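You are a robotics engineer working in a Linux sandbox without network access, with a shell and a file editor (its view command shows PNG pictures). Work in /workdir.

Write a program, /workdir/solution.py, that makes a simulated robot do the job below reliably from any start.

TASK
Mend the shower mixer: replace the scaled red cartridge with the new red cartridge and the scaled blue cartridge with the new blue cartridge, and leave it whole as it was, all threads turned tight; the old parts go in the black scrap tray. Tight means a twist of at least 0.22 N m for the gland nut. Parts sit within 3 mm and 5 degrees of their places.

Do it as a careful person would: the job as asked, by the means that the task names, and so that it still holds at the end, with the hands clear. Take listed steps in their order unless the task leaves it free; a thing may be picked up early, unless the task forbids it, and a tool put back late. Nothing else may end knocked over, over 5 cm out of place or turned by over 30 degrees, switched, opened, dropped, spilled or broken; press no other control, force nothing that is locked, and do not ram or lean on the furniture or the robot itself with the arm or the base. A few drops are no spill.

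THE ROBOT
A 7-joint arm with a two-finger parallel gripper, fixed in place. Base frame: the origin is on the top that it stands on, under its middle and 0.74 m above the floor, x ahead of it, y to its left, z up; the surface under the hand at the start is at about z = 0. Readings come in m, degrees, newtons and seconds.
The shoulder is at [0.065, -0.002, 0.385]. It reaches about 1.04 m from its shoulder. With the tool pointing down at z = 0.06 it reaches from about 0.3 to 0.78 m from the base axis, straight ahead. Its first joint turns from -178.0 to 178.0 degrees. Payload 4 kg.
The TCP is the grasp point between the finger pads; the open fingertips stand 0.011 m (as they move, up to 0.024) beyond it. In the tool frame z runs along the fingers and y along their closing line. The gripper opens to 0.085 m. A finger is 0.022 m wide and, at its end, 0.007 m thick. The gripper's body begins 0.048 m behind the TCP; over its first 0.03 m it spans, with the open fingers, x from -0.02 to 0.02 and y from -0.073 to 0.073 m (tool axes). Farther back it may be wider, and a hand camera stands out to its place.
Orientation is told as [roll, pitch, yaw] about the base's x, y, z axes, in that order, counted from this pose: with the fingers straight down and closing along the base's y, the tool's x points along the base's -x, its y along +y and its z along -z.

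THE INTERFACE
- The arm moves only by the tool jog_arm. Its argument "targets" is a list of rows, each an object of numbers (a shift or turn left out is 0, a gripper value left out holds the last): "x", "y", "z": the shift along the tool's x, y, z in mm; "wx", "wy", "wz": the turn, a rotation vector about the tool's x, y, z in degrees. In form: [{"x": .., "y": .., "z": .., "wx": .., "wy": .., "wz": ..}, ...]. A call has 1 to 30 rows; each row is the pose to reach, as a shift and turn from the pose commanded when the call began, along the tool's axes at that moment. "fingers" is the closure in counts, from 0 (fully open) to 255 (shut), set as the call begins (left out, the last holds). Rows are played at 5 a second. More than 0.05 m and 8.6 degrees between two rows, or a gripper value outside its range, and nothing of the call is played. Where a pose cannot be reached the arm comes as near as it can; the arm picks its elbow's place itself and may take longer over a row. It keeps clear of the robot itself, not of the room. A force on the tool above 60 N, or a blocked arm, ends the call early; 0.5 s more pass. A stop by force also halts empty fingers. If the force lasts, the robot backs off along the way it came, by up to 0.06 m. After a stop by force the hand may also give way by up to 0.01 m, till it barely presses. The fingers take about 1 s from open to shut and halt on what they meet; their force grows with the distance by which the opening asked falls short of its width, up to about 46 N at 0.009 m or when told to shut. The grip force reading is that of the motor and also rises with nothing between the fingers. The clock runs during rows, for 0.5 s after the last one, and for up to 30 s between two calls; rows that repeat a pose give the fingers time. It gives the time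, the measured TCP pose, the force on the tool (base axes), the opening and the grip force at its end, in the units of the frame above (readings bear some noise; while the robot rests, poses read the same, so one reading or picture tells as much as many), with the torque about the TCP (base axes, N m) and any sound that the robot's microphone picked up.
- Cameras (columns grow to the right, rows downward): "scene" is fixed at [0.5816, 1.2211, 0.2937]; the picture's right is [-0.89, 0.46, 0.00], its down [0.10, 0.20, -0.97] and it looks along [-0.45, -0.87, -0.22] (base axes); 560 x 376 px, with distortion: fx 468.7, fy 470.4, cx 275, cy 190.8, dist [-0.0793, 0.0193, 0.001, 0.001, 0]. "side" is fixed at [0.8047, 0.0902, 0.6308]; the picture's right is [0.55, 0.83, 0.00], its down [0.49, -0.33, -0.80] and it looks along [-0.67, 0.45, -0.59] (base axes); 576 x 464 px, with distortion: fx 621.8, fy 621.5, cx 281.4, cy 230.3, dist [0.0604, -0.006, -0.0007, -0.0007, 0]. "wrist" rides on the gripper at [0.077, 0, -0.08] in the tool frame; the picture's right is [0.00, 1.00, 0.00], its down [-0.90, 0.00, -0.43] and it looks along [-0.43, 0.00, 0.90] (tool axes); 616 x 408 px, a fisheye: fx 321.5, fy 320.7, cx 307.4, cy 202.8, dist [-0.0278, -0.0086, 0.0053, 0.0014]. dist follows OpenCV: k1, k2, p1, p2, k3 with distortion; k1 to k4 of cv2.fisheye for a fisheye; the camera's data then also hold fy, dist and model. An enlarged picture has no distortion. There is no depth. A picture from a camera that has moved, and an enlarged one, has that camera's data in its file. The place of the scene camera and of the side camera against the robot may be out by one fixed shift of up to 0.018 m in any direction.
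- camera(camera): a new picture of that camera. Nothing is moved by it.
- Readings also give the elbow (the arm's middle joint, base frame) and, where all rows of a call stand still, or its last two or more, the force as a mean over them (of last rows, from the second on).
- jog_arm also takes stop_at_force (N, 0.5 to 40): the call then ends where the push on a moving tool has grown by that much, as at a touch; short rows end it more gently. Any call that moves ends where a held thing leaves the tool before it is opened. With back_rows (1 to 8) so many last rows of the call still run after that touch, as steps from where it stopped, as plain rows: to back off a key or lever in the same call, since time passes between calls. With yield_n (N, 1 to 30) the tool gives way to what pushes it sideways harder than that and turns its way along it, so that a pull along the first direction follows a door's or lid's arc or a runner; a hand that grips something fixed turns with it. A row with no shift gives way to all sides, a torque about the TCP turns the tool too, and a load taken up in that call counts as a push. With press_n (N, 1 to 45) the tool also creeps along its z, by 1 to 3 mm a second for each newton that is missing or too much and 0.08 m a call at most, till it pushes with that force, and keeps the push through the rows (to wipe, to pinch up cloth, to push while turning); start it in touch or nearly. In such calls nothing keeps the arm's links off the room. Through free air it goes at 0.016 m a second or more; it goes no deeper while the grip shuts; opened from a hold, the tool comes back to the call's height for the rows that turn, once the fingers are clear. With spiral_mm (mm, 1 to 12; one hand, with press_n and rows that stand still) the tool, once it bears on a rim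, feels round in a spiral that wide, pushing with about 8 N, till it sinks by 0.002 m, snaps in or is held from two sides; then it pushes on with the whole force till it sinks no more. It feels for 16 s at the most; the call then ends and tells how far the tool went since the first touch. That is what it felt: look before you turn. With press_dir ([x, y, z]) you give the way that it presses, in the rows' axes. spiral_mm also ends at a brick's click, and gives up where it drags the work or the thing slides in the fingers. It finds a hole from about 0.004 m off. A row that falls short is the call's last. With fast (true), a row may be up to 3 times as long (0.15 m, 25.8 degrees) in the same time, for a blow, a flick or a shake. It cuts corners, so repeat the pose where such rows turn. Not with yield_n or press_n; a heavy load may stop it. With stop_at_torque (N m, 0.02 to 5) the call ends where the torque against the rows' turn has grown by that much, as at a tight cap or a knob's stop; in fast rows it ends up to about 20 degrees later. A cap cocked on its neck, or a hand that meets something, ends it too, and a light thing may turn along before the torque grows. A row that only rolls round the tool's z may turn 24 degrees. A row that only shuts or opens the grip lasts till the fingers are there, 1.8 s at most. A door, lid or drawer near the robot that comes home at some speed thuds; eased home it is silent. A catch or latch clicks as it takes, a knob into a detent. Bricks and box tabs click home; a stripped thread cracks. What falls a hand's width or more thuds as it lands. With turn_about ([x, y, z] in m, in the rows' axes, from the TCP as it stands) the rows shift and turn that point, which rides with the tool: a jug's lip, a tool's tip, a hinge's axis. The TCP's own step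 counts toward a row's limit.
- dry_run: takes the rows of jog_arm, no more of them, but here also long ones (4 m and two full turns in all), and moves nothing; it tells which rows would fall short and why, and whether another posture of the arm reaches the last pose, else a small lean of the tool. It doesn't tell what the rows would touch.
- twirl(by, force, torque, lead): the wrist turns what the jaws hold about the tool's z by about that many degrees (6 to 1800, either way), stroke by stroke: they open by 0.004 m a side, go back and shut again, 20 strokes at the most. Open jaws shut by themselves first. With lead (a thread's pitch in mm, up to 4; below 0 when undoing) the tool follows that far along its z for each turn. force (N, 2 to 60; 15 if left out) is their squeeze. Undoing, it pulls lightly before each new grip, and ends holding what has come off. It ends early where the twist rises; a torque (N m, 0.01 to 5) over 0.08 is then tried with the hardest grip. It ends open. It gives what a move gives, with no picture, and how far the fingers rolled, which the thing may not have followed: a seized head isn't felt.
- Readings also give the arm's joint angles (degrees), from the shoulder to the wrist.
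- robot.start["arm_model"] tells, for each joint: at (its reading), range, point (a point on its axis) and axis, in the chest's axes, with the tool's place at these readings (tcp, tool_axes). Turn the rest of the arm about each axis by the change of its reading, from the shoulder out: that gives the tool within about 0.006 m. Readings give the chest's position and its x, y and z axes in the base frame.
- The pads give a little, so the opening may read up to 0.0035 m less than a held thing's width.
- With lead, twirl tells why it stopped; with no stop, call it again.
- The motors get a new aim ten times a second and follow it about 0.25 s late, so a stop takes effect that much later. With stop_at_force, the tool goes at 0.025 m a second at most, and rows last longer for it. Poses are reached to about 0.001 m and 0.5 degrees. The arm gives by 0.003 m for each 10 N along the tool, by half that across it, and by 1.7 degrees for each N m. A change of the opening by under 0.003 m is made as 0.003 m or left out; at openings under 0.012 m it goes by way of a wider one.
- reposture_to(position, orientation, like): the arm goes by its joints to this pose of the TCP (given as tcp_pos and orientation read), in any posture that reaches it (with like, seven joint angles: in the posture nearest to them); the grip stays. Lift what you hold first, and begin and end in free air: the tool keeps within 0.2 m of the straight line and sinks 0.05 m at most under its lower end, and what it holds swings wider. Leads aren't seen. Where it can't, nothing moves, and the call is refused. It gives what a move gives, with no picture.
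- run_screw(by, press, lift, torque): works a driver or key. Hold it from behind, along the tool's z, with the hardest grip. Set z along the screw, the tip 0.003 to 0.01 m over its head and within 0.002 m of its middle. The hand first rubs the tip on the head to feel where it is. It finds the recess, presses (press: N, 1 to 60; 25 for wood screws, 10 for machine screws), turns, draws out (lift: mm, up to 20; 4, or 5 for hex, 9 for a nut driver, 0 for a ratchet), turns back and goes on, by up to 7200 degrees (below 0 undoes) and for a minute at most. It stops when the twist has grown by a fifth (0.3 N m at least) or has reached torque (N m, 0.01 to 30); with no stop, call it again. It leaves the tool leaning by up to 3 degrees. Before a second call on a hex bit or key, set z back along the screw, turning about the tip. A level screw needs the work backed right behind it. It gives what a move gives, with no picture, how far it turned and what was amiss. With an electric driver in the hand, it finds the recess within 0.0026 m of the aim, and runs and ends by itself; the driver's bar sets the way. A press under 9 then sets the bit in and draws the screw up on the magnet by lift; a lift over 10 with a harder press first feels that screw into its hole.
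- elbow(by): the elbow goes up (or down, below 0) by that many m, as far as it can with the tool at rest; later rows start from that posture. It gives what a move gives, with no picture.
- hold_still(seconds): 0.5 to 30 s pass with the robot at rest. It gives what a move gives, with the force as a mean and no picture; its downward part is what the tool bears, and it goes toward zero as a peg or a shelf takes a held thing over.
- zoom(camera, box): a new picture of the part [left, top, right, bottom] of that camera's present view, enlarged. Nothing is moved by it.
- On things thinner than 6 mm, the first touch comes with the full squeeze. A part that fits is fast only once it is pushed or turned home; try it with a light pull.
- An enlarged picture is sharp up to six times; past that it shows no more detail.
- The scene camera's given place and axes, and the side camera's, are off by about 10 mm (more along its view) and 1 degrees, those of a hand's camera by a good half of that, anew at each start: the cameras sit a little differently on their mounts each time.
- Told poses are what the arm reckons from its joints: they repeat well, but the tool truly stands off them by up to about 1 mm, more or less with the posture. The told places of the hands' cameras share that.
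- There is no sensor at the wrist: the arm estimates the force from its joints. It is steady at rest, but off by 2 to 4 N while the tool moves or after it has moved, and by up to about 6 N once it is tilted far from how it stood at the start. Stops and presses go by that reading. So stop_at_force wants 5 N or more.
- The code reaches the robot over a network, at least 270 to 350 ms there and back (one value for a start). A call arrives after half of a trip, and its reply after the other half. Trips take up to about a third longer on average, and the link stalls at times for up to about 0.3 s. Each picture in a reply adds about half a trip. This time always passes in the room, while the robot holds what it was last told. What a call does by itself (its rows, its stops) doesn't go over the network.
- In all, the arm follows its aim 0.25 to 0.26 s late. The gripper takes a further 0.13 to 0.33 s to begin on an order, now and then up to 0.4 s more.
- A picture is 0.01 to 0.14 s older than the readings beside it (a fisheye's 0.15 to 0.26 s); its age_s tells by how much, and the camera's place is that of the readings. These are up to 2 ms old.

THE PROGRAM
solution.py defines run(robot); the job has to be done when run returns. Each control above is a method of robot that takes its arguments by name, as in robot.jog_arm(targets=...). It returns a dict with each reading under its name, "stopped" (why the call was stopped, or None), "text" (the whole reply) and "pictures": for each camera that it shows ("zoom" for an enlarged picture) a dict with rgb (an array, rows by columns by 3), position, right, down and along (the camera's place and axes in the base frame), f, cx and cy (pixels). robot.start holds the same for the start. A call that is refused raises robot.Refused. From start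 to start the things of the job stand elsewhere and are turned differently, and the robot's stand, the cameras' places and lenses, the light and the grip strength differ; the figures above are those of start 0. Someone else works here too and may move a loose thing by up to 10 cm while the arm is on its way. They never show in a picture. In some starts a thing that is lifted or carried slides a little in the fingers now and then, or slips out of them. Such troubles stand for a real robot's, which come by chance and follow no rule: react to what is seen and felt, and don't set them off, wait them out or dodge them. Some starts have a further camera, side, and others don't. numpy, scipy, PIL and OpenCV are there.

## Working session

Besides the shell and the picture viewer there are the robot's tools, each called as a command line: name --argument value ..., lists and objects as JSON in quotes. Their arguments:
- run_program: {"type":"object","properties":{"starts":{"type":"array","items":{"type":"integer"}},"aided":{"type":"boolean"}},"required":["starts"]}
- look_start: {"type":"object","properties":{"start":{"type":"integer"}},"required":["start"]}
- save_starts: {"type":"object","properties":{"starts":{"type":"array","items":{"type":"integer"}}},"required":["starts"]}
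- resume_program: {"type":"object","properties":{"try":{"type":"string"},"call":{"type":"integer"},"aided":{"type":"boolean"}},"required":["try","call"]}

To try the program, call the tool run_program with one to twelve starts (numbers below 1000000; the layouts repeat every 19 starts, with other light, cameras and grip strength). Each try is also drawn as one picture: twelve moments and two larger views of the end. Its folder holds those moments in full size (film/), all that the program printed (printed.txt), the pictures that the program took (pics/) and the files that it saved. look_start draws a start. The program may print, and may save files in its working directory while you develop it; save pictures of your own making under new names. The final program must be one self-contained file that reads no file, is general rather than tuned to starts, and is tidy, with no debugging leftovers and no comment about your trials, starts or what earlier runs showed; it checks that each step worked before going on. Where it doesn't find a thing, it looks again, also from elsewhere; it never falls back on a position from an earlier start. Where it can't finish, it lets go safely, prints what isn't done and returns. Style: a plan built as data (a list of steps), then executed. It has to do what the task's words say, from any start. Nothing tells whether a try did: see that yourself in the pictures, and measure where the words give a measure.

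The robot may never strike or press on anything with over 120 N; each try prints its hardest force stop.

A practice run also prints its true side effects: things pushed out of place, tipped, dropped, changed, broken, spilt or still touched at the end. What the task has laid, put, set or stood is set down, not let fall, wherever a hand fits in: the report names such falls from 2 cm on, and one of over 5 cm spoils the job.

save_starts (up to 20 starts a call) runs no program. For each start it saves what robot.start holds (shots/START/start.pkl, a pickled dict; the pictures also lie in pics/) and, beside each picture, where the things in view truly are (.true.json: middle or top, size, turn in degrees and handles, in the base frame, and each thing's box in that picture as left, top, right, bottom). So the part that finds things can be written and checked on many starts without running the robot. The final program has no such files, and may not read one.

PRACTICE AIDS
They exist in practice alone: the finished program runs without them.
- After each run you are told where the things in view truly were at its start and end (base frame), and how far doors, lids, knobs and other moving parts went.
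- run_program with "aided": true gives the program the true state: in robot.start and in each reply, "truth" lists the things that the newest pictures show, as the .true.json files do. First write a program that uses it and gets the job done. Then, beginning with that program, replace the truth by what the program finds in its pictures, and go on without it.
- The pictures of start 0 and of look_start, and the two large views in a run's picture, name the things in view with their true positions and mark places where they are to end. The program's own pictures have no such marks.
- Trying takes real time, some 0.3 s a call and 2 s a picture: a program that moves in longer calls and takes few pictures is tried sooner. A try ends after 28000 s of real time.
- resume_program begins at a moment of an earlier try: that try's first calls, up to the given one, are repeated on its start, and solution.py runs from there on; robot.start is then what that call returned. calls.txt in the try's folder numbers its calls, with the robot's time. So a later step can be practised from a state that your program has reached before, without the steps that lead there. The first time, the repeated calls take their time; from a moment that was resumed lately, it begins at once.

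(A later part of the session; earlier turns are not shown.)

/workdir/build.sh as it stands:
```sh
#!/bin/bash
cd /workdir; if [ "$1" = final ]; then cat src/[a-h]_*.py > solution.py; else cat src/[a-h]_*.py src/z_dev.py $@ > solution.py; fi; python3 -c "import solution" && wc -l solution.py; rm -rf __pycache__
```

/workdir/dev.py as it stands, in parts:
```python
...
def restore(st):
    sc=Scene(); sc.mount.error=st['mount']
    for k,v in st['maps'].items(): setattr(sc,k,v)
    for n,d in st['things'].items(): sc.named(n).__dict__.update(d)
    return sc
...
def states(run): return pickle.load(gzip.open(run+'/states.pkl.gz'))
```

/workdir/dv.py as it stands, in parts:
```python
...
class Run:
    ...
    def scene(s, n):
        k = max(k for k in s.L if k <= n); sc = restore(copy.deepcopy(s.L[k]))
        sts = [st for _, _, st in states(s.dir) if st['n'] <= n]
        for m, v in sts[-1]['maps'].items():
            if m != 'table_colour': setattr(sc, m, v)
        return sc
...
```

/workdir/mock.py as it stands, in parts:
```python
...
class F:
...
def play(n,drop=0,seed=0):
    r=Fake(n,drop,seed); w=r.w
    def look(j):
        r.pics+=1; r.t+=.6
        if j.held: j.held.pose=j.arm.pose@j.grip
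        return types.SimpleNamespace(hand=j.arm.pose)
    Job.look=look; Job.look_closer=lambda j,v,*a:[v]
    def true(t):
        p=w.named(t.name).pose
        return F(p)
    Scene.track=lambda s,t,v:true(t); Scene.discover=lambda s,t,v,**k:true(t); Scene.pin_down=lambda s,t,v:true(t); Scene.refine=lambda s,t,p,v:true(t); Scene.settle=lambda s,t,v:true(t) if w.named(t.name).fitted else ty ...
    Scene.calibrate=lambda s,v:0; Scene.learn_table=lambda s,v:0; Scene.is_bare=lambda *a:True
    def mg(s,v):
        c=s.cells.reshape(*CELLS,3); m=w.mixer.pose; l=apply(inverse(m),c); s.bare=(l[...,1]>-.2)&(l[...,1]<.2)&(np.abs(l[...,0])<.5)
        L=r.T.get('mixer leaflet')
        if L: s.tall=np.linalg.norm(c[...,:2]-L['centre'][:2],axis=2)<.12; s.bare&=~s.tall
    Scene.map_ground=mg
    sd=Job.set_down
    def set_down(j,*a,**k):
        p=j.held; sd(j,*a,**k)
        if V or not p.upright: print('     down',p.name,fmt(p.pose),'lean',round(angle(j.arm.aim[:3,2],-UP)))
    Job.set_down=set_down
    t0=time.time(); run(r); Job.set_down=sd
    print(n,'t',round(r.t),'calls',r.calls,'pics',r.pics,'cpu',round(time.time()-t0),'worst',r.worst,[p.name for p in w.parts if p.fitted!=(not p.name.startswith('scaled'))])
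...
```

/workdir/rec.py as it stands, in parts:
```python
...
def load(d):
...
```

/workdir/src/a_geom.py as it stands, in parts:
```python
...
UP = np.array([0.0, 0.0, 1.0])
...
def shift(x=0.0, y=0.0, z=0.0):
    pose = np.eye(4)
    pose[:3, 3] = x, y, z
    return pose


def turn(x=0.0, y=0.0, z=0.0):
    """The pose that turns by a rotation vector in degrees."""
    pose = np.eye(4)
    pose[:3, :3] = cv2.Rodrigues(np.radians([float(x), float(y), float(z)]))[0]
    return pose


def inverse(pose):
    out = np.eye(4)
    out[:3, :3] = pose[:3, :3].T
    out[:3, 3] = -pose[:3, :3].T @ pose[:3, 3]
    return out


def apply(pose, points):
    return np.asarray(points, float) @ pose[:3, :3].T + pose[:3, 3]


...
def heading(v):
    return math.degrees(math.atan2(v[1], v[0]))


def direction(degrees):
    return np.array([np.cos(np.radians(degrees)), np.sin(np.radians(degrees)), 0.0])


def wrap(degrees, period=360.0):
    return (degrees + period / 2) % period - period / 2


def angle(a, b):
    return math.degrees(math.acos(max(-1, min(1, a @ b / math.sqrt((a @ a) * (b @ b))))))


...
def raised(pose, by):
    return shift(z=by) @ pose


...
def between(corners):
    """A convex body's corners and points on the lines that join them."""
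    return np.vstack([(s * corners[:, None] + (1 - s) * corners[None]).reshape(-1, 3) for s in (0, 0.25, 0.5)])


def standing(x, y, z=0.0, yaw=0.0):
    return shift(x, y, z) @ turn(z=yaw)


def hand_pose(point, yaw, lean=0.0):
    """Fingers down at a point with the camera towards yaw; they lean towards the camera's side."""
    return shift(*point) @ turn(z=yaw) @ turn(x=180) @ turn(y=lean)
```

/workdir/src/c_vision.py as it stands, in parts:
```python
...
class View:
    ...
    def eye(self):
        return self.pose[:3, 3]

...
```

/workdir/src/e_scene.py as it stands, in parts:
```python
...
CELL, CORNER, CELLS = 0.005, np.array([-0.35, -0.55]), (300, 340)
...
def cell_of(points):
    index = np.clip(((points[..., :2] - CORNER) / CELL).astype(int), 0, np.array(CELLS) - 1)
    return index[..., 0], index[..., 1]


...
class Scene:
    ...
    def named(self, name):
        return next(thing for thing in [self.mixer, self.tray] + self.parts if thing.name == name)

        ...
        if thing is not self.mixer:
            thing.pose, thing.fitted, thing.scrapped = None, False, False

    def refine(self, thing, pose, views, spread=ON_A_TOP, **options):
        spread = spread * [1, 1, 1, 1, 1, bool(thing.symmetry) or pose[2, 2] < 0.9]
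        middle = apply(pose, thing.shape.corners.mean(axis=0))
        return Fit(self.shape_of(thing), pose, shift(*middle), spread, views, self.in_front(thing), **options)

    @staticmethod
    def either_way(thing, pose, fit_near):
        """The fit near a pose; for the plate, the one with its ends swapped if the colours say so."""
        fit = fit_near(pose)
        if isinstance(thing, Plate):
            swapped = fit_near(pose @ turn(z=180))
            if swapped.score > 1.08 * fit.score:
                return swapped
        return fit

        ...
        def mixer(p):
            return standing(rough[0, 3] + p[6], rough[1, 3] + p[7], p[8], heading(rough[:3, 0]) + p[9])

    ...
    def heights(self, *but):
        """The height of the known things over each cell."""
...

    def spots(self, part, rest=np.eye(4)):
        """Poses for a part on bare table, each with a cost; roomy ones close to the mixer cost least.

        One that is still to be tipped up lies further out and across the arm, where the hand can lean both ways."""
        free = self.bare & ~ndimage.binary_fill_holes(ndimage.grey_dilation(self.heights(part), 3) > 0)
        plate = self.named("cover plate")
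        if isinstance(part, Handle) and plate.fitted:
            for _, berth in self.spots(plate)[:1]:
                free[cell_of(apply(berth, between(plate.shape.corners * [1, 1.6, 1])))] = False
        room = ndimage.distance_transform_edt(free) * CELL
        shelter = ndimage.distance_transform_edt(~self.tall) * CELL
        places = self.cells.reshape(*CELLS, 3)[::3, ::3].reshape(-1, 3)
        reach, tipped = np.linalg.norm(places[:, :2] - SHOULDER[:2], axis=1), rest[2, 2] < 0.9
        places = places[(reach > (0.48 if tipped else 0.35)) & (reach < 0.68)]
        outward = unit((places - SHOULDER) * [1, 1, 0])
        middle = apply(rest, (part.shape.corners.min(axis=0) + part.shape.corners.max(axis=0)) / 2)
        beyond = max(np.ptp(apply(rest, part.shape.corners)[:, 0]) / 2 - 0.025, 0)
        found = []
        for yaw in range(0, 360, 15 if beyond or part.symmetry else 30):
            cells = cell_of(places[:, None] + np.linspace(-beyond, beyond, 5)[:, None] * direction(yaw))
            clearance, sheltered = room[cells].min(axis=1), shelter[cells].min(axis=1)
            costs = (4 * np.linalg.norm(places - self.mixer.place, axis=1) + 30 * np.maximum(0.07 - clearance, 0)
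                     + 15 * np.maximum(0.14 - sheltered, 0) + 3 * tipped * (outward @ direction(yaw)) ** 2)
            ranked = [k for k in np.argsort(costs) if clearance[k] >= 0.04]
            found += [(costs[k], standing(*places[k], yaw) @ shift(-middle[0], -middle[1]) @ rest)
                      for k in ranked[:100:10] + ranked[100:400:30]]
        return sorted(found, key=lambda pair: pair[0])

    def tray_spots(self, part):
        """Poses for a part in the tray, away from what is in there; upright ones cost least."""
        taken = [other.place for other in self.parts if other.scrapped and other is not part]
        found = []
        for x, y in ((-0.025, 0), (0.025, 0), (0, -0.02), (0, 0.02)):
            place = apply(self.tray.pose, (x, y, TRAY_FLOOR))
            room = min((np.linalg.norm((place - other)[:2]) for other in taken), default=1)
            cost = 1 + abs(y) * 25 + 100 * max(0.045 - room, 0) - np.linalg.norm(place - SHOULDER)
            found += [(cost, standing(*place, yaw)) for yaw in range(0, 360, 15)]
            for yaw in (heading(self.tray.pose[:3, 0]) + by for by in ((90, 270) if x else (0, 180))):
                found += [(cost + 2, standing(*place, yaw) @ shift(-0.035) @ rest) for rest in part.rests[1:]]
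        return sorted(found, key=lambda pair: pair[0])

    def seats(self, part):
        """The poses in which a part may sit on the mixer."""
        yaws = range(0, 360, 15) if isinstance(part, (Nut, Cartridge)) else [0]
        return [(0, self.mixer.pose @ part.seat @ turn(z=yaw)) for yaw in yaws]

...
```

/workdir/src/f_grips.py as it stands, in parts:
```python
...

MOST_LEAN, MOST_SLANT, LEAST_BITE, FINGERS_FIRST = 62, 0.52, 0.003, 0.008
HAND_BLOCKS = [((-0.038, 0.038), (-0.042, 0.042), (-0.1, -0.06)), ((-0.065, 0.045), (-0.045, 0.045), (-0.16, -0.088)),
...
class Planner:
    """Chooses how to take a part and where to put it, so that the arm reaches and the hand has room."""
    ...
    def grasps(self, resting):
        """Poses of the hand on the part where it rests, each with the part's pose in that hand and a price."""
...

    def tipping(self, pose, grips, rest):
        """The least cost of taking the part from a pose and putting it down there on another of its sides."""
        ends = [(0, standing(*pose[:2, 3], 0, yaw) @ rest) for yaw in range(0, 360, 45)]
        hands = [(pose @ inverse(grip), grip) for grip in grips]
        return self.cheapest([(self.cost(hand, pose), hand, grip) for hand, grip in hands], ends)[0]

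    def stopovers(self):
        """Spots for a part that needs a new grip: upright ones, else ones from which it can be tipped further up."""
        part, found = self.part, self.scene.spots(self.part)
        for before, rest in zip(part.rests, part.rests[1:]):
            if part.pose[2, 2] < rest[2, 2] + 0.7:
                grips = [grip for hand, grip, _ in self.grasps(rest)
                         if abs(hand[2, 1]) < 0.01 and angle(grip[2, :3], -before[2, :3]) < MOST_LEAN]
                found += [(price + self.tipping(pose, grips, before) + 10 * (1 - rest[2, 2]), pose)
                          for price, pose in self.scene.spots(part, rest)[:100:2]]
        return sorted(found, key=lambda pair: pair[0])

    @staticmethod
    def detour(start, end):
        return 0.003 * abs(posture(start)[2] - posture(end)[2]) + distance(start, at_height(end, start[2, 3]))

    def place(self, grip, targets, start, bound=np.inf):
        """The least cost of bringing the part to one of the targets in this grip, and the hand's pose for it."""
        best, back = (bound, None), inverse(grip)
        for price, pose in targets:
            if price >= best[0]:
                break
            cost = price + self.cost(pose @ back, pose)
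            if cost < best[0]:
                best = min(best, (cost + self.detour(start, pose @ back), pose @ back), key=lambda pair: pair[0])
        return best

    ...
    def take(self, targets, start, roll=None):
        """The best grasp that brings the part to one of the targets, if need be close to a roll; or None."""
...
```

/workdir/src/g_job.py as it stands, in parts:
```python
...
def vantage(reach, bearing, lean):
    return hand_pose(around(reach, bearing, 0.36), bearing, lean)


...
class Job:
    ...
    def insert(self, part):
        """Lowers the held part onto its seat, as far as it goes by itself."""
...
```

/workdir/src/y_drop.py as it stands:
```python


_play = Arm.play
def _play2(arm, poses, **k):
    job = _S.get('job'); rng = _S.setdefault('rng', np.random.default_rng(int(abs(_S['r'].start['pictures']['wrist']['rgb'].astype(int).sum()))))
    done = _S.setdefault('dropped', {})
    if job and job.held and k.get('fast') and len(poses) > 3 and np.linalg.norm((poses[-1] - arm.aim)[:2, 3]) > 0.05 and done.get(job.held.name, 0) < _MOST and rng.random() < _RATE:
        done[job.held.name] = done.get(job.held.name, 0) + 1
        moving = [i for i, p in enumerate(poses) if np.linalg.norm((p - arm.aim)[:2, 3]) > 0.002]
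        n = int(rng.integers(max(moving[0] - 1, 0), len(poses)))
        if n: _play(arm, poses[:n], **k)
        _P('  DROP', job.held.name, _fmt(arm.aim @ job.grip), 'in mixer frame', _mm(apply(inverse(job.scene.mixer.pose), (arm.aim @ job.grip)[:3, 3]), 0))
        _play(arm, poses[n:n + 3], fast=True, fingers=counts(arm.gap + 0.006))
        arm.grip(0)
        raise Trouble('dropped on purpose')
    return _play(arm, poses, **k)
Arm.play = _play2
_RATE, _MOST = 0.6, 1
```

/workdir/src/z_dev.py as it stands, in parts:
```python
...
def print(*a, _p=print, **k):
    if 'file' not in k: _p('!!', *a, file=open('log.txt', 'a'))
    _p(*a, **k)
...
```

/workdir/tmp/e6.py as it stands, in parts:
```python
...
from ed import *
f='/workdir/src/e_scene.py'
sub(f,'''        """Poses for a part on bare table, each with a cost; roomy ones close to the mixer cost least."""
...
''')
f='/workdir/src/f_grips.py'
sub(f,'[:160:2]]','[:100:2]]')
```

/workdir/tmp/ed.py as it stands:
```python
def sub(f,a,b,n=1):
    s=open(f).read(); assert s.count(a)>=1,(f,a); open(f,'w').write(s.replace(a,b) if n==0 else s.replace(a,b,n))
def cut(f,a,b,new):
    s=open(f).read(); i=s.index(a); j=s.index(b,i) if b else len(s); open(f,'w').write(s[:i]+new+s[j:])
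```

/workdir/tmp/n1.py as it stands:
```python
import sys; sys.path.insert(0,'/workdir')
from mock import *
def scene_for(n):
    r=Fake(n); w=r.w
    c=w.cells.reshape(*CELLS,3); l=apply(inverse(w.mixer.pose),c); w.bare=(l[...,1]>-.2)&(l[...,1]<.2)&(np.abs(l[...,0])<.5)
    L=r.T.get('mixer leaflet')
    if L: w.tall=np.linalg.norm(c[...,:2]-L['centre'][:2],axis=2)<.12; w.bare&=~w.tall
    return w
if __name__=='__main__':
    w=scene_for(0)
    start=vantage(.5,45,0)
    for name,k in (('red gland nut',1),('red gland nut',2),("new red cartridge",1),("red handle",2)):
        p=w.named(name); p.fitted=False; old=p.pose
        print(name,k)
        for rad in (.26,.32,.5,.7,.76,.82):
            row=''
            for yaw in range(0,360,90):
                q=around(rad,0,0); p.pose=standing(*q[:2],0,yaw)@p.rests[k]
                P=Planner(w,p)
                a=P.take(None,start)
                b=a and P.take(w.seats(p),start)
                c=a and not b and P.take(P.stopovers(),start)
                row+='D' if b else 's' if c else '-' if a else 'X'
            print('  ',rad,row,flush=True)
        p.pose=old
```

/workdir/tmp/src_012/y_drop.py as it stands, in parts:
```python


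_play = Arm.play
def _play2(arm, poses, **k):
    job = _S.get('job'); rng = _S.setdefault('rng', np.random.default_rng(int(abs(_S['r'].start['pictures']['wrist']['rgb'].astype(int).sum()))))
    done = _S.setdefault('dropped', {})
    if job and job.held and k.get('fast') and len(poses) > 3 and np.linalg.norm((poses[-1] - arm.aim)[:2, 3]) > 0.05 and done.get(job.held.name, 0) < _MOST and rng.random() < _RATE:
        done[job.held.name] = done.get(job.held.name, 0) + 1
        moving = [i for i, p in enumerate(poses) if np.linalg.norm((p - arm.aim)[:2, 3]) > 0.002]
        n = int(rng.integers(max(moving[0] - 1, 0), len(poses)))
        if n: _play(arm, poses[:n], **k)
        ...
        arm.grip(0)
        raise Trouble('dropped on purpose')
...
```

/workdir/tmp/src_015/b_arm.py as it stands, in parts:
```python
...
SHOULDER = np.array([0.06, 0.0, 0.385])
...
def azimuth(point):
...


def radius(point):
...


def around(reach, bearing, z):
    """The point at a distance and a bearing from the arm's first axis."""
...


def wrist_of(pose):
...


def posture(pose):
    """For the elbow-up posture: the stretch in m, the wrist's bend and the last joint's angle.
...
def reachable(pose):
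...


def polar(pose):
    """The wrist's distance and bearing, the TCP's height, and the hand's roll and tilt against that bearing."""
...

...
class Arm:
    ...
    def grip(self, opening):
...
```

View /workdir/tmp/g.png

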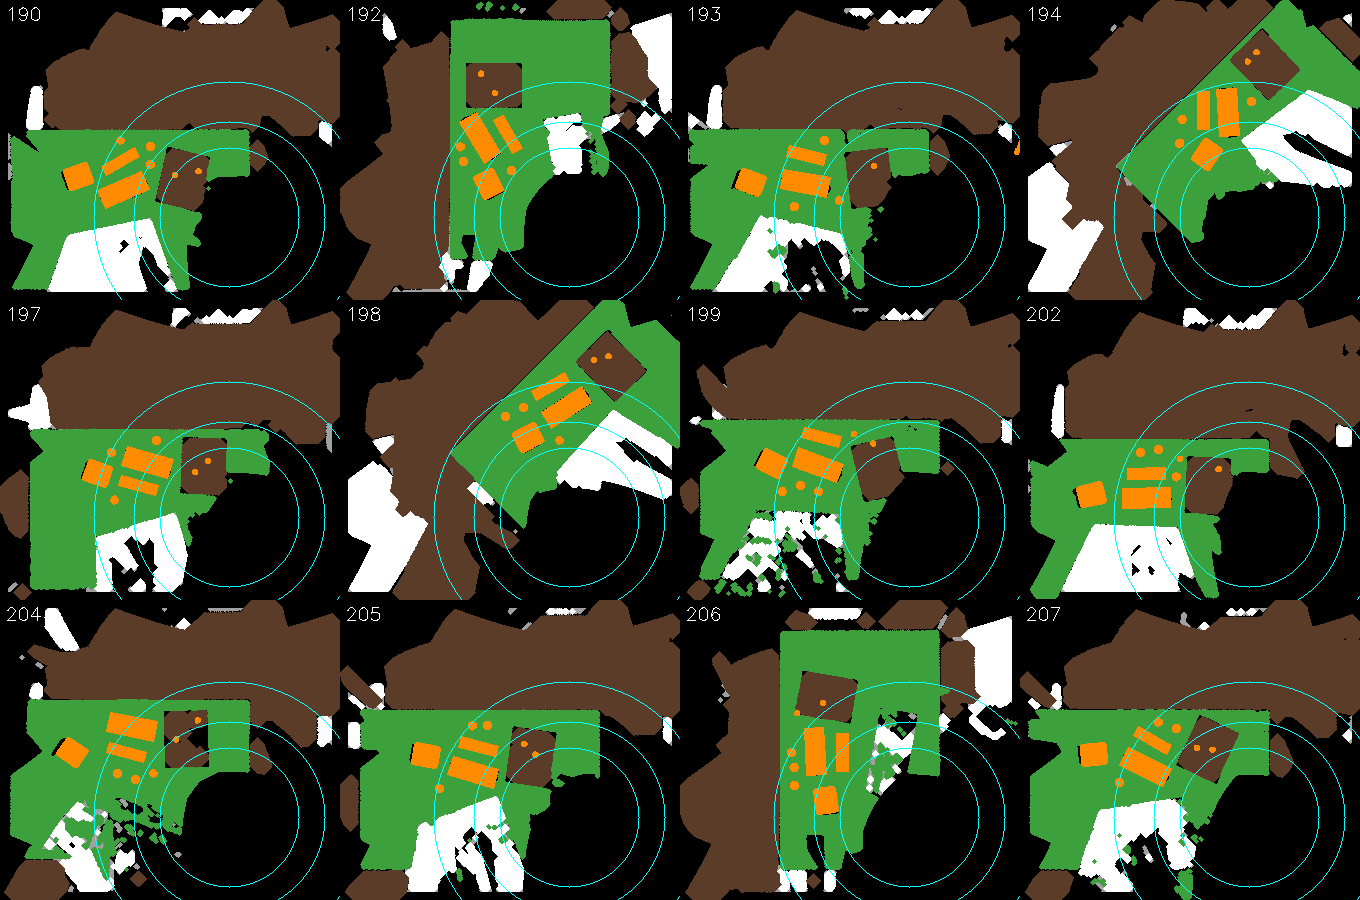

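```bash
cd /workdir; cat > tmp/n3.py <<'E'
import sys; sys.path.insert(0,'/workdir'); sys.path.insert(0,'/workdir/tmp')
from n1 import *
def why(h):
    for tag,x in (('',h),('^',raised(h,.145))):
        st,b,r=posture(x)
        if not .265<st<.729: return tag+'S'
        if not 14<b<110: return tag+'B'
        if radius(wrist_of(x))<=.24: return tag+'N'
        if abs(wrap(r-polar(x)[3]))>=75: return tag+'F%d'%abs(wrap(r-polar(x)[3]))
        if abs(r)>=155: return tag+'R'
    return 'ok%d'%posture(h)[1]
for lean in (35,50):
  for cam in (0,180):
    print('lean',lean,'cam',cam)
    for rad in (.3,.36,.42,.48,.54,.6,.66,.72,.78):
        print('  ',rad,' '.join('%6s'%why(standing(*around(rad,0,.02),yaw)@turn(y=-lean)@hand_pose((0,0,0),cam)) for yaw in range(0,181,15)))
E
timeout 500 python3 -u tmp/n3.py
```

```text
lean 35 cam 0
   0.3      S      S      S      S   F121    F92      R      R      R      R      R      R      R
   0.36      S      S      S   F135   F109    F79      R      R      R      R      R      R      R
   0.42   F180   F166   F149   F125    F96      R      R      R      R      R      R      R      R
   0.48   F180   F162   F141   F113    F82   ok40   ok48   ok57   ok66      R      R      R      R
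   0.54   F180   F157   F130    F98   ok35   ok44   ok54   ok65   ok76   ok86      R      R      R
   0.6   F180   F149   F115    F81   ok38   ok49   ok61   ok75   ok90      S      S      S      S
   0.66   F179   F134    F94   ok30   ok42   ok56   ok72      S      S      S      S      S      S
   0.72      B      B   ok21   ok34   ok49   ok66      S      S      S      S      S      S      S
   0.78      B      B   ok26   ok41   ok60      S      S      S      S      S      S      S      S
lean 35 cam 180
   0.3      S      S      S      S   F121    F92   ok33   ok37   ok42   ok46   ok50   ok52   ok53
   0.36      S      S      S   F135   F109    F79   ok37   ok43   ok49   ok55   ok59   ok62   ok63
   0.42   F180   F166   F149   F125    F96   ok36   ok42   ok50   ok57   ok64   ok69   ok72   ok74
   0.48   F180   F162   F141   F113    F82   ok40   ok48   ok57   ok66   ok74   ok80   ok84   ok86
   0.54   F180   F157   F130    F98   ok35   ok44   ok54   ok65   ok76   ok86   ok95     ^B     ^B
   0.6   F180   F149   F115    F81   ok38   ok49   ok61   ok75   ok90      S      S      S      S
   0.66   F180   F134    F94   ok30   ok42   ok56   ok72      S      S      S      S      S      S
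   0.72      B      B   ok21   ok34   ok49   ok66      S      S      S      S      S      S      S
   0.78      B      B   ok26   ok41   ok60      S      S      S      S      S      S      S      S
lean 50 cam 0
   0.3      S      S      S      N   F103    F76      R      R      R      R      R      R      R
   0.36      S      S      S   F128    F99      R      R      R      R      R      R      R      R
   0.42      S      S   F149   F122    F92      R      R      R      R      R      R      R      R
   0.48   F180   F164   F143   F115    F85      R      R   ok74   ok86      R      R      S      S
   0.54   F180   F161   F137   F107    F76   ok57   ok69   ok82   ok98      S      S      S      S
   0.6   F180   F157   F130    F98   ok51   ok61   ok76   ok95      S      S      S      S      S
   0.66   F180   F152   F121    F86   ok52   ok66   ok86      S      S      S      S      S      S
   0.72   F180   F146   F109   ok42   ok55   ok75      S      S      S      S      S      S      S
   0.78   F179   F134    F92   ok43   ok62      S      S      S      S      S      S      S      S
lean 50 cam 180
   0.3      S      S      S      N   F103    F76   ok48   ok54   ok60   ok66   ok71   ok74   ok75
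   0.36      S      S      S   F128    F99   ok48   ok53   ok61   ok68   ok75   ok81   ok84   ok86
   0.42      S      S   F149   F122    F92   ok51   ok58   ok67   ok76   ok85   ok92   ok97   ok99
   0.48   F180   F164   F143   F115    F85   ok54   ok63   ok74   ok86   ok97     ^B      S      S
   0.54   F180   F161   F137   F107    F76   ok57   ok69   ok82   ok98      S      S      S      S
   0.6   F180   F157   F130    F98   ok51   ok61   ok76   ok95      S      S      S      S      S
   0.66   F180   F152   F121    F86   ok52   ok66   ok86      S      S      S      S      S      S
   0.72   F180   F146   F109   ok42   ok55   ok75      S      S      S      S      S      S      S
   0.78   F180   F134    F92   ok43   ok62      S      S      S      S      S      S      S      S
```

```bash
cd /workdir; python3 -c "
import pickle
s=pickle.load(open('shots/0/start.pkl','rb'))
m=s['arm_model']
for j in (m['joints'] if isinstance(m,dict) and 'joints' in m else m): print(j if not isinstance(m,dict) or 'joints' in m else (j,m[j]))
"; grep -h -c '' runs/015_*/printed.txt | tr '\n' ' '; cat runs/015_*/printed.txt | grep -v mended | head -50
```

```text
('at', [65.01, 21.15, -6.46, 93.64, 2.56, 65.28, 107.96])
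('range', [[-175.0, 175.0], [-126.0, 126.0], [-175.0, 175.0], [2.0, 145.0], [-175.0, 175.0], [-117.0, 117.0], [-175.0, 175.0]])
('point', [[0.06, 0.0, -0.1283], [0.0649, -0.0023, 0.0], [0.1027, 0.0639, 0.1962], [0.1288, 0.1347, 0.3927], [0.1809, 0.3171, 0.306], [0.2103, 0.4088, 0.2619], [0.2102, 0.409, 0.0944]])
('axis', [[0.0, 0.0, 1.0], [-0.9064, 0.4224, 0.0], [-0.1524, -0.3271, -0.9326], [-0.945, 0.3246, 0.0406], [-0.2792, -0.8649, 0.417], [-0.9517, 0.3072, 0.0], [-0.0004, -0.0012, 1.0]])
('slides', [False, False, False, False, False, False, False])
('tcp', [0.2103, 0.4092, -0.0476])
('tool_axes', [[-1.0, -0.0011, -0.0004], [-0.0011, 1.0, 0.0012], [0.0004, 0.0012, -1.0]])
1 2 2 2 9 5 1 1 2 1 9 2 fit red gland nut: the fingers missed the red gland nut
fit new red cartridge: the new red cartridge is not in its place
fit blue handle: something is in the way of the blue handle
fit cover plate: the load slipped
fit cover plate: the cover plate is nowhere in sight
fit cover plate: the cover plate is nowhere in sight
fit cover plate: the cover plate is nowhere in sight
fit cover plate: the cover plate is nowhere in sight
fit cover plate: the cover plate is nowhere in sight
fit cover plate: the cover plate is nowhere in sight
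fit cover plate: the cover plate is nowhere in sight
Not done: fit cover plate; fit red handle; fit blue handle; inspect scrap tray; inspect mixer
fit blue gland nut: the fingers missed the blue gland nut
fit blue gland nut: there is no way to take the blue gland nut
fit blue gland nut: there is no way to take the blue gland nut
fit red handle: the load slipped
fit cover plate: something is in the way of the cover plate
fit new red cartridge: the load slipped
fit new red cartridge: there is no way to take the new red cartridge
fit new red cartridge: there is no way to take the new red cartridge
fit new red cartridge: there is no way to take the new red cartridge
fit new red cartridge: there is no way to take the new red cartridge
fit new red cartridge: there is no way to take the new red cartridge
fit new red cartridge: there is no way to take the new red cartridge
fit new red cartridge: there is no way to take the new red cartridge
Not done: fit new red cartridge; fit red gland nut; tighten red gland nut; remove blue gland nut; scrap scaled blue cartridge; fit new blue cartridge; fit blue gland nut; tighten blue gland nut; fit cover plate; fit red handle; fit blue handle; inspect scrap tray; inspect mixer
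fit blue gland nut: the fingers missed the blue gland nut
```

```bash
cd /workdir; cat > tmp/e7.py <<'E'
import sys; sys.path.insert(0,'/workdir/tmp')
from ed import *
f='/workdir/src/e_scene.py'
cut(f,'    def spots(self, part','    def tray_spots','''    def spots(self, part, rest=np.eye(4)):
        """Poses for a part on bare table, each with a cost.

        Roomy ones close to the mixer, away from the table's edge and from the leaflet, cost least."""
        free = self.bare & ~ndimage.binary_fill_holes(ndimage.grey_dilation(self.heights(part), 3) > 0)
        plate = self.named("cover plate")
        if isinstance(part, Handle) and plate.fitted:
            for _, berth in self.spots(plate)[:1]:
                free[cell_of(apply(berth, between(plate.shape.corners * [1, 1.6, 1])))] = False
        border = cv2.convexHull(np.argwhere(self.bare)[:, ::-1].astype(np.int32))
        table = cv2.fillConvexPoly(np.zeros(CELLS, np.uint8), border, 1)
        room, inland, shelter = (ndimage.distance_transform_edt(area) * CELL for area in (free, table, ~self.tall))
        drawbacks = (30 * np.maximum(0.07 - room, 0) + 10 * np.maximum(0.12 - inland, 0)
                     + 15 * np.maximum(0.14 - shelter, 0))
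        places = self.cells.reshape(*CELLS, 3)[::3, ::3].reshape(-1, 3)
        reach = np.linalg.norm(places[:, :2] - SHOULDER[:2], axis=1)
        places = places[np.abs(reach - 0.52) < (0.17 if rest[2, 2] > 0.9 else 0.23)]
        middle = apply(rest, (part.shape.corners.min(axis=0) + part.shape.corners.max(axis=0)) / 2)
        beyond = max(np.ptp(apply(rest, part.shape.corners)[:, 0]) / 2 - 0.025, 0)
        found = []
        for yaw in range(0, 360, 15):
            cells = cell_of(places[:, None] + np.linspace(-beyond, beyond, 5)[:, None] * direction(yaw))
            costs = 4 * np.linalg.norm(places - self.mixer.place, axis=1) + drawbacks[cells].max(axis=1)
            ranked = [k for k in np.argsort(costs) if room[cells][k].min() >= 0.04]
            found += [(costs[k], standing(*places[k], yaw) @ shift(-middle[0], -middle[1]) @ rest)
                      for k in ranked[:60:6] + ranked[60::len(ranked) // 12 + 1]]
        return sorted(found, key=lambda pair: pair[0])

''')
sub(f,'''            ranked = [k for k in np.argsort(costs) if room[cells][k].min() >= 0.04]
''','''            roomy = room[cells].min(axis=1) >= 0.04
            ranked = [k for k in np.argsort(costs) if roomy[k]]
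''')
f='/workdir/src/f_grips.py'
cut(f,'    def tipping(self','    @staticmethod\n    def detour','''    def stopovers(self):
        """Spots for a part that needs a new grip: upright ones, else ones from which it can be tipped further up."""
        part = self.part
        found = ends = self.scene.spots(part)
        for before, rest in zip(part.rests, part.rests[1:]):
            if part.pose[2, 2] < rest[2, 2] + 0.7:
                grips = [(price + self.place(grip, ends)[0], inverse(grip)) for hand, grip, price in self.grasps(rest)
                         if abs(hand[2, 1]) < 0.01 and angle(grip[2, :3], -before[2, :3]) < MOST_LEAN]
                ends = self.onward(self.scene.spots(part, rest), grips)
                found = found + ends
        return sorted(found, key=lambda pair: pair[0])

    def onward(self, spots, grips):
        """Some spots from which one of the priced grips can take the part, with the cost of all that follows."""
        grips = sorted((pair for pair in grips if pair[0] < np.inf), key=lambda pair: pair[0])
        grips, found = grips[::len(grips) // 16 + 1], []
        for price, pose in spots:
            cost = min((later + self.cost(pose @ hand, pose) for later, hand in grips), default=np.inf)
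            if cost < np.inf:
                found.append((price + cost + REGRIP, pose))
            if len(found) == 60:
                break
        return sorted(found, key=lambda pair: pair[0])

''')
sub(f,'FINGERS_FIRST = 62, 0.52, 0.003, 0.008','FINGERS_FIRST, REGRIP = 62, 0.52, 0.003, 0.008, 3')
sub(f,'def place(self, grip, targets, start, bound=np.inf):','def place(self, grip, targets, start=None, bound=np.inf):')
sub(f,'''            if cost < best[0]:
                best = min(best, (cost + self.detour(start, pose @ back), pose @ back), key=lambda pair: pair[0])
''','''            if cost < best[0] and start is not None:
                cost += self.detour(start, pose @ back)
            if cost < best[0]:
                best = cost, pose @ back
''')
sub('/workdir/mock.py','Scene.in_hand=lambda s,t,v:true(t)','Scene.in_hand=lambda s,t,v:F(t.pose)')
E
python3 tmp/e7.py; cat > tmp/n6.py <<'E'
# random fallen poses in recorded real scenes: can the planner get the part to its seat / an upright spot?
import sys; sys.path.insert(0,'/workdir')
from dev import *
rng=np.random.default_rng(int(sys.argv[1])); runs=sorted(glob.glob('runs/015_*')); t00=time.time()
def load(run):
    S=states(run); st=[s for a,n,s in S if a=='scrap'][0]; sc=restore(st)
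    sc.bare=ndimage.binary_opening(sc.bare,np.ones((9,9))); return sc
while time.time()-t00<float(sys.argv[2]):
    run=runs[rng.integers(len(runs))]; sc=load(run)
    name=sys.argv[3:][rng.integers(len(sys.argv[3:]))]; p=sc.named(name); k=rng.integers(1,len(p.rests)) if 'plate' not in name else 2
    H=ndimage.grey_dilation(sc.heights(p),3); origin=[p.place,sc.mixer.place][rng.integers(2)]
    while True:
        pose=standing(*(origin[:2]+rng.normal(0,.08,2)),0,rng.uniform(0,360))@p.rests[k]
        c=cell_of(apply(pose,between(p.shape.corners[::4] if 'plate' not in name else p.shape.corners)))
        if (ndimage.binary_fill_holes(H>0)[c]==0).all() and ndimage.binary_fill_holes(sc.bare|(H>0))[c].all() and not sc.wooden[c].any(): break
    p.pose=pose; p.fitted=False; log=f"{run[-3:]} {name} k{k} r{radius(p.place):.2f} yaw{wrap(heading(pose[:3,1])-90-azimuth(p.place)):.0f}:"; t0=time.time(); start=vantage(.5,45,0); ok=False
    for i in range(5):
        P=Planner(sc,p); c=P.take(sc.seats(p),start)
        if c: ok=True; log+=' seat'; break
        c=P.take(P.stopovers(),start)
        if not c: log+=' NO-TAKE %d'%len(list(P.grasps(p.pose))); break
        p.pose=raised(p.pose,.15); P=Planner(sc,p); h=P.place(c[1],P.stopovers(),c[0])[1]
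        if h is None: log+=' NO-PLACE'; break
        p.pose=h@c[1]; log+=f" [{angle(c[0][:3,2],-UP):.0f}>{angle(h[:3,2],-UP):.0f} t{angle(p.pose[:3,2],UP):.0f} r{radius(p.place):.2f}]"
    print('ok  ' if ok else 'FAIL',log,f'{time.time()-t0:.0f}s',flush=True)
E
(timeout 560 python3 -u tmp/n6.py 1 400 'red handle' 'red gland nut' > tmp/ma.txt 2>&1 &  timeout 560 python3 -u tmp/n6.py 2 400 'new red cartridge' 'cover plate' > tmp/mb.txt 2>&1; wait); cat tmp/ma.txt tmp/mb.txt | cut -c1-170
```

```text
ok   198 red gland nut k2 r0.60 yaw-154: [50>40 t90 r0.30] [30>60 t0 r0.50] seat 8s
ok   198 red gland nut k1 r0.42 yaw-133: [41>60 t0 r0.50] seat 3s
ok   205 red gland nut k1 r0.57 yaw-4: [30>30 t90 r0.76] [60>30 t0 r0.55] seat 5s
ok   198 red handle k1 r0.48 yaw110: [5>5 t90 r0.58] [35>55 t0 r0.59] seat 9s
ok   198 red handle k2 r0.53 yaw-30: [30>60 t90 r0.62] [35>55 t0 r0.59] seat 18s
ok   190 red gland nut k1 r0.70 yaw-168: [45>55 t0 r0.69] seat 2s
ok   204 red handle k2 r0.58 yaw83: [30>60 t90 r0.64] [30>60 t0 r0.67] seat 17s
ok   202 red handle k1 r0.32 yaw67: [30>60 t0 r0.55] seat 3s
FAIL 199 red handle k1 r0.53 yaw-87: NO-TAKE 0 1s
ok   206 red gland nut k1 r0.64 yaw-20: [0>0 t90 r0.54] [30>60 t0 r0.63] seat 5s
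ok   206 red gland nut k1 r0.60 yaw101: [0>0 t90 r0.55] [45>45 t0 r0.55] seat 5s
ok   207 red gland nut k1 r0.62 yaw61: [48>50 t0 r0.67] seat 2s
ok   204 red gland nut k2 r0.74 yaw-24: [40>50 t90 r0.41] [35>55 t0 r0.57] seat 7s
ok   197 red handle k1 r0.47 yaw-108: [30>60 t0 r0.48] seat 6s
ok   193 red handle k1 r0.61 yaw37: [36>60 t0 r0.50] seat 4s
ok   193 red handle k1 r0.52 yaw-160: [0>0 t90 r0.47] [55>35 t0 r0.45] seat 10s
ok   199 red gland nut k2 r0.69 yaw56: [45>45 t90 r0.33] [40>50 t0 r0.68] seat 7s
ok   194 red gland nut k2 r0.58 yaw126: [30>60 t90 r0.59] [35>55 t0 r0.58] seat 8s
ok   197 red handle k2 r0.50 yaw42: [40>50 t90 r0.67] [30>60 t0 r0.48] seat 16s
ok   207 red handle k2 r0.71 yaw-82: [60>30 t90 r0.67] [60>30 t0 r0.69] seat 15s
ok   207 red handle k2 r0.69 yaw70: [60>30 t90 r0.67] [60>30 t0 r0.69] seat 15s
ok   198 red handle k2 r0.46 yaw-26: [60>30 t90 r0.58] [40>50 t0 r0.59] seat 18s
FAIL 202 red gland nut k2 r0.48 yaw2: NO-TAKE 228 2s
ok   194 red gland nut k1 r0.58 yaw-132: [30>60 t0 r0.49] seat 2s
ok   193 red handle k2 r0.57 yaw-87: [60>30 t90 r0.48] [30>60 t0 r0.50] seat 16s
ok   202 red gland nut k1 r0.52 yaw78: [30>60 t0 r0.50] seat 1s
ok   197 red gland nut k2 r0.61 yaw24: [35>55 t90 r0.59] [35>55 t0 r0.54] seat 7s
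ok   202 red gland nut k1 r0.40 yaw-148: [0>0 t90 r0.71] [55>35 t0 r0.42] seat 3s
ok   207 red gland nut k2 r0.73 yaw-28: [5>5 t180 r0.46] [60>30 t90 r0.38] [40>50 t0 r0.67] seat 11s
ok   197 red handle k2 r0.59 yaw169: [45>45 t90 r0.67] [30>60 t0 r0.48] seat 16s
ok   202 red handle k1 r0.51 yaw-77: [60>30 t0 r0.55] seat 3s
ok   206 red gland nut k1 r0.73 yaw148: [56>40 t0 r0.55] seat 2s
ok   198 red gland nut k1 r0.46 yaw29: [0>0 t90 r0.31] [30>60 t0 r0.50] seat 5s
ok   194 red handle k2 r0.69 yaw-178: [30>60 t90 r0.50] [30>60 t0 r0.49] seat 16s
ok   197 red handle k2 r0.51 yaw135: [60>30 t90 r0.49] [30>60 t0 r0.48] seat 15s
ok   197 red gland nut k2 r0.61 yaw-87: [50>40 t90 r0.58] [35>55 t0 r0.54] seat 8s
ok   192 red handle k2 r0.54 yaw60: [40>50 t90 r0.30] [30>60 t0 r0.65] seat 17s
ok   190 red gland nut k2 r0.63 yaw-73: [60>30 t90 r0.69] [41>60 t0 r0.69] seat 7s
ok   207 red handle k1 r0.77 yaw154: [11>5 t90 r0.74] [45>45 t0 r0.36] seat 10s
ok   205 red handle k1 r0.55 yaw-41: [44>50 t0 r0.53] seat 5s
ok   207 red handle k1 r0.82 yaw130: [50>40 t0 r0.36] seat 5s
ok   190 red gland nut k1 r0.50 yaw107: [30>60 t0 r0.69] seat 3s
ok   207 red gland nut k2 r0.60 yaw24: [5>5 t180 r0.46] [60>30 t90 r0.38] [40>50 t0 r0.67] seat 13s
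ok   190 red gland nut k2 r0.43 yaw41: [50>40 t90 r0.69] [41>60 t0 r0.69] seat 6s
ok   204 red handle k2 r0.74 yaw-114: [50>40 t90 r0.64] [30>60 t0 r0.67] seat 18s
ok   193 red handle k1 r0.52 yaw3: [31>60 t0 r0.50] seat 4s
ok   190 red gland nut k2 r0.64 yaw-43: [60>30 t90 r0.69] [41>60 t0 r0.69] seat 7s
ok   199 red handle k1 r0.54 yaw-98: [51>40 t0 r0.35] seat 6s
ok   206 new red cartridge k1 r0.59 yaw-168: [0>0 t100 r0.66] [40>60 t0 r0.64] seat 8s
ok   194 cover plate k2 r0.61 yaw140: [30>60 t90 r0.54] [50>40 t0 r0.40] seat 21s
FAIL 204 new red cartridge k1 r0.87 yaw-82: NO-TAKE 320 2s
ok   204 cover plate k2 r0.53 yaw-144: [0>0 t180 r0.67] [35>55 t90 r0.56] [60>30 t0 r0.55] seat 16s
ok   206 cover plate k2 r0.41 yaw-77: [45>45 t90 r0.51] [60>30 t0 r0.47] seat 18s
ok   205 new red cartridge k1 r0.49 yaw-67: [50>50 t0 r0.55] seat 4s
ok   199 cover plate k2 r0.64 yaw63: [30>60 t90 r0.54] [55>35 t0 r0.69] seat 7s
ok   199 cover plate k2 r0.61 yaw-163: [0>0 t180 r0.68] [40>50 t90 r0.54] [60>30 t0 r0.59] seat 12s
ok   202 new red cartridge k1 r0.25 yaw-67: [40>60 t0 r0.69] seat 2s
ok   194 new red cartridge k1 r0.75 yaw153: [41>60 t0 r0.45] seat 4s
ok   206 cover plate k2 r0.45 yaw67: [30>60 t90 r0.47] [60>30 t0 r0.47] seat 19s
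ok   193 cover plate k2 r0.79 yaw39: [25>25 t180 r0.65] [40>50 t90 r0.58] [60>30 t0 r0.68] seat 12s
ok   190 cover plate k2 r0.50 yaw26: [30>60 t90 r0.62] [50>40 t0 r0.62] seat 7s
ok   198 new red cartridge k1 r0.67 yaw-8: [5>5 t100 r0.46] [40>60 t0 r0.49] seat 7s
ok   202 cover plate k2 r0.59 yaw9: [30>60 t90 r0.53] [45>45 t0 r0.66] seat 5s
ok   193 new red cartridge k1 r0.38 yaw-57: [40>60 t0 r0.45] seat 3s
ok   202 cover plate k2 r0.57 yaw-163: [5>5 t180 r0.74] [35>55 t90 r0.55] [55>35 t0 r0.68] seat 9s
ok   190 cover plate k2 r0.62 yaw-122: [35>55 t90 r0.62] [60>30 t0 r0.62] seat 7s
ok   204 cover plate k2 r0.75 yaw-18: [0>0 t180 r0.55] [30>60 t90 r0.56] [55>35 t0 r0.69] seat 15s
ok   204 new red cartridge k1 r0.75 yaw-132: [60>40 t0 r0.69] seat 4s
ok   199 cover plate k2 r0.55 yaw-165: [0>0 t180 r0.68] [40>50 t90 r0.54] [60>30 t0 r0.59] seat 11s
ok   190 new red cartridge k1 r0.41 yaw10: [41>60 t0 r0.44] seat 3s
ok   199 new red cartridge k1 r0.47 yaw83: [4>5 t100 r0.76] [54>45 t0 r0.36] seat 7s
ok   197 cover plate k2 r0.47 yaw-14: [35>55 t90 r0.45] [45>45 t0 r0.41] seat 9s
ok   205 new red cartridge k1 r0.31 yaw151: [0>0 t100 r0.30] [40>60 t0 r0.55] seat 7s
ok   198 new red cartridge k1 r0.52 yaw-151: [0>0 t100 r0.32] [40>60 t0 r0.49] seat 7s
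FAIL 197 cover plate k2 r0.53 yaw-86: [35>55 t90 r0.49] [60>30 t0 r0.49] [0>0 t0 r0.49] [0>0 t0 r0.49] [0>0 t0 r0.49] 11s
FAIL 192 new red cartridge k1 r0.54 yaw-57: NO-TAKE 0 2s
ok   199 cover plate k2 r0.68 yaw-147: [35>55 t90 r0.54] [55>35 t0 r0.69] seat 7s
ok   192 cover plate k2 r0.50 yaw131: [0>0 t180 r0.50] [40>50 t90 r0.58] [55>35 t0 r0.50] seat 26s
ok   202 cover plate k2 r0.62 yaw-163: [10>10 t180 r0.74] [35>55 t90 r0.55] [55>35 t0 r0.68] seat 9s
ok   205 cover plate k2 r0.57 yaw-157: [0>0 t180 r0.56] [30>60 t90 r0.52] [60>30 t0 r0.56] seat 14s
ok   190 new red cartridge k1 r0.34 yaw66: [40>60 t0 r0.44] seat 4s
ok   202 cover plate k2 r0.63 yaw-157: [5>5 t180 r0.74] [35>55 t90 r0.55] [55>35 t0 r0.68] seat 9s
ok   206 cover plate k2 r0.46 yaw123: [0>0 t180 r0.46] [45>45 t90 r0.51] [60>30 t0 r0.47] seat 30s
ok   204 cover plate k2 r0.57 yaw7: [0>0 t180 r0.55] [30>60 t90 r0.56] [55>35 t0 r0.69] seat 17s
ok   193 cover plate k2 r0.74 yaw102: [30>60 t90 r0.52] [55>35 t0 r0.68] seat 7s
ok   192 cover plate k2 r0.54 yaw166: [0>0 t180 r0.48] [45>45 t90 r0.57] [60>30 t0 r0.52] seat 29s
```

```bash
cd /workdir; cat > tmp/e8.py <<'E'
import sys; sys.path.insert(0,'/workdir/tmp')
from ed import *
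f='/workdir/src/f_grips.py'
sub(f,'''        found = ends = self.scene.spots(part)
''','''        ends = self.scene.spots(part)
        if isinstance(part, Plate):
            hands = [hand_pose((0, 0, part.hold), yaw) for yaw in part.facings]
            hands = [hand for hand in hands if reachable(self.scene.mixer.pose @ part.seat @ hand)]
            ends = [(price, pose) for price, pose in ends if any(reachable(pose @ hand) for hand in hands)]
        found = ends
''')
E
python3 tmp/e8.py; cat tmp/s1.py; (timeout 560 python3 -u mock.py q 0 $(seq 0 18) > tmp/ma.txt 2>&1 &  timeout 560 python3 -u tmp/s1.py $(ls runs | grep 015) > tmp/mb.txt 2>&1; wait); cat tmp/ma.txt tmp/mb.txt | sed 's/np.float64//g' | cut -c1-170
```

```text
import sys; sys.path.insert(0,'.')
from dv import *
for name in sys.argv[1:]:
    r=Run(name); ns=sorted(r.L)[:7]; sc=Scene(); vs=[r.view(n,sc.mount) for n in ns]
    t0=time.time()
    f=sc.discover(sc.mixer,vs[:4],together=False); sc.put(sc.mixer,f.pose); s0=f.score
    sc.calibrate(vs); c=sc.calibrate(vs); sc.learn_table(vs)
    T=[t for v in vs for t in v.truth]
    def err(key,pose,z):
        t=tr(T,key); return np.round((apply(pose,(0,0,z))-np.array(t.get('centre',t.get('top'))))*1000,1)[:2] if t else None
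    out=[name,f'mixer {s0:.2f} cal {c:.2f}',err('shower',sc.mixer.pose,0.03)]
    f=sc.discover(sc.tray,vs); sc.put(sc.tray,f.pose); out+=[f'tray {f.score:.2f}',err('tray',f.pose,0)]
    for k in ('new red cartridge','new blue cartridge'):
        p=sc.named(k); f=sc.discover(p,vs); sc.put(p,f.pose); out+=[f'{k[4:8]} {f.score:.2f} n{f.count}',err(k,f.pose,.035)]
    print(*out,round(time.time()-t0),flush=True)
The mixer is mended.
0 t 768 calls 259 pics 55 cpu 11 worst [(0.009), 9, 150] []
The mixer is mended.
1 t 764 calls 259 pics 55 cpu 9 worst [(0.009), 9, 150] []
The mixer is mended.
2 t 763 calls 259 pics 57 cpu 10 worst [(0.037), 9, 151] []
     down new blue cartridge [217.9 217.5  17.3] yaw -0.0 tilt 99.5 lean 0
The mixer is mended.
3 t 839 calls 280 pics 61 cpu 19 worst [(0.02), 9, 154] []
The mixer is mended.
4 t 764 calls 259 pics 55 cpu 8 worst [(0.034), 9, 150] []
The mixer is mended.
5 t 771 calls 259 pics 57 cpu 13 worst [(0.01), 9, 153] []
The mixer is mended.
6 t 767 calls 260 pics 55 cpu 9 worst [(0.017), 9, 150] []
The mixer is mended.
7 t 769 calls 260 pics 55 cpu 9 worst [(0.027), 9, 152] []
The mixer is mended.
8 t 767 calls 258 pics 55 cpu 9 worst [(0.032), 9, 154] []
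The mixer is mended.
9 t 762 calls 259 pics 55 cpu 11 worst [(0.01), 9, 150] []
The mixer is mended.
10 t 766 calls 259 pics 55 cpu 11 worst [(0.04), 9, 150] []
The mixer is mended.
11 t 769 calls 261 pics 55 cpu 10 worst [(0.02), 9, 150] []
The mixer is mended.
12 t 771 calls 259 pics 55 cpu 11 worst [(0.007), 9, 150] []
The mixer is mended.
13 t 766 calls 259 pics 55 cpu 10 worst [(0.021), 9, 151] []
The mixer is mended.
14 t 771 calls 259 pics 55 cpu 11 worst [(0.007), 9, 154] []
The mixer is mended.
15 t 766 calls 259 pics 56 cpu 10 worst [(0.018), 9, 152] []
The mixer is mended.
16 t 765 calls 259 pics 55 cpu 11 worst [(0.042), 9, 150] []
The mixer is mended.
17 t 767 calls 259 pics 56 cpu 10 worst [(0.01), 9, 150] []
The mixer is mended.
18 t 765 calls 259 pics 55 cpu 10 worst [(0.007), 9, 150] []
015_start190 mixer 0.76 cal 0.42 [-0.3 -0.6] tray 0.72 [-1.7 -0.6] red  0.84 n389 [ 0.5 -0.5] blue 0.83 n573 [ 0.4 -1. ] 32
015_start192 mixer 0.79 cal 0.42 [ 0.8 -0.6] tray 0.59 [ 1.3 -0.4] red  0.80 n649 [ 0.9 -0.7] blue 0.80 n955 [ 0.8 -0.7] 12
015_start193 mixer 0.77 cal 0.62 [ 1.4 -0.4] tray 0.60 [-0.6  2.8] red  0.83 n469 [ 1.2 -0. ] blue 0.68 n524 [1.1 0. ] 27
015_start194 mixer 0.73 cal 0.52 [-0.3 -0.1] tray 0.64 [-0.9  0.5] red  0.78 n400 [0.5 0.2] blue 0.76 n561 [0.5 0.2] 22
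015_start197 mixer 0.78 cal 0.42 [0.  0.5] tray 0.70 [-0.4  0.6] red  0.79 n548 [0.4 0.7] blue 0.77 n590 [0.2 0. ] 25
015_start198 mixer 0.78 cal 0.41 [-0.9 -0.1] tray 0.62 [-2.8  3.3] red  0.77 n401 [-0.2 -0.8] blue 0.72 n473 [-0.8 -0.1] 23
015_start199 mixer 0.74 cal 0.41 [-0.1  0.8] tray 0.69 [-0.4  0.4] red  0.80 n340 [-0.7  0.6] blue 0.84 n320 [0.3 0.2] 27
015_start202 mixer 0.65 cal 0.42 [ 0.9 -0.1] tray 0.74 [0.1 0.6] red  0.87 n342 [1.  0.3] blue 0.82 n336 [ 1.1 -0.1] 36
015_start204 mixer 0.78 cal 0.48 [ 1.  -0.8] tray 0.69 [0.7 2.5] red  0.80 n496 [ 0.2 -0.4] blue 0.80 n503 [ 0.7 -0.5] 31
015_start205 mixer 0.66 cal 0.56 [-0.8  0.4] tray 0.66 [-0.9  2.6] red  0.84 n522 [-0.2  0.2] blue 0.81 n235 [-1.1 -0.2] 31
015_start206 mixer 0.76 cal 0.56 [-0.5  0.6] tray 0.64 [-2.6 -0.1] red  0.77 n888 [-1.   0.6] blue 0.79 n800 [-1.2  0.8] 20
015_start207 mixer 0.75 cal 0.47 [0.3 0.5] tray 0.63 [-1.2  3.6] red  0.76 n519 [-0.5  1.3] blue 0.75 n415 [-0.1  0.4] 29
```

```bash
cd /workdir; ./build.sh src/y_drop.py; rm -rf tmp/src_016; cp -r src tmp/src_016
```

```text
1885 solution.py
```

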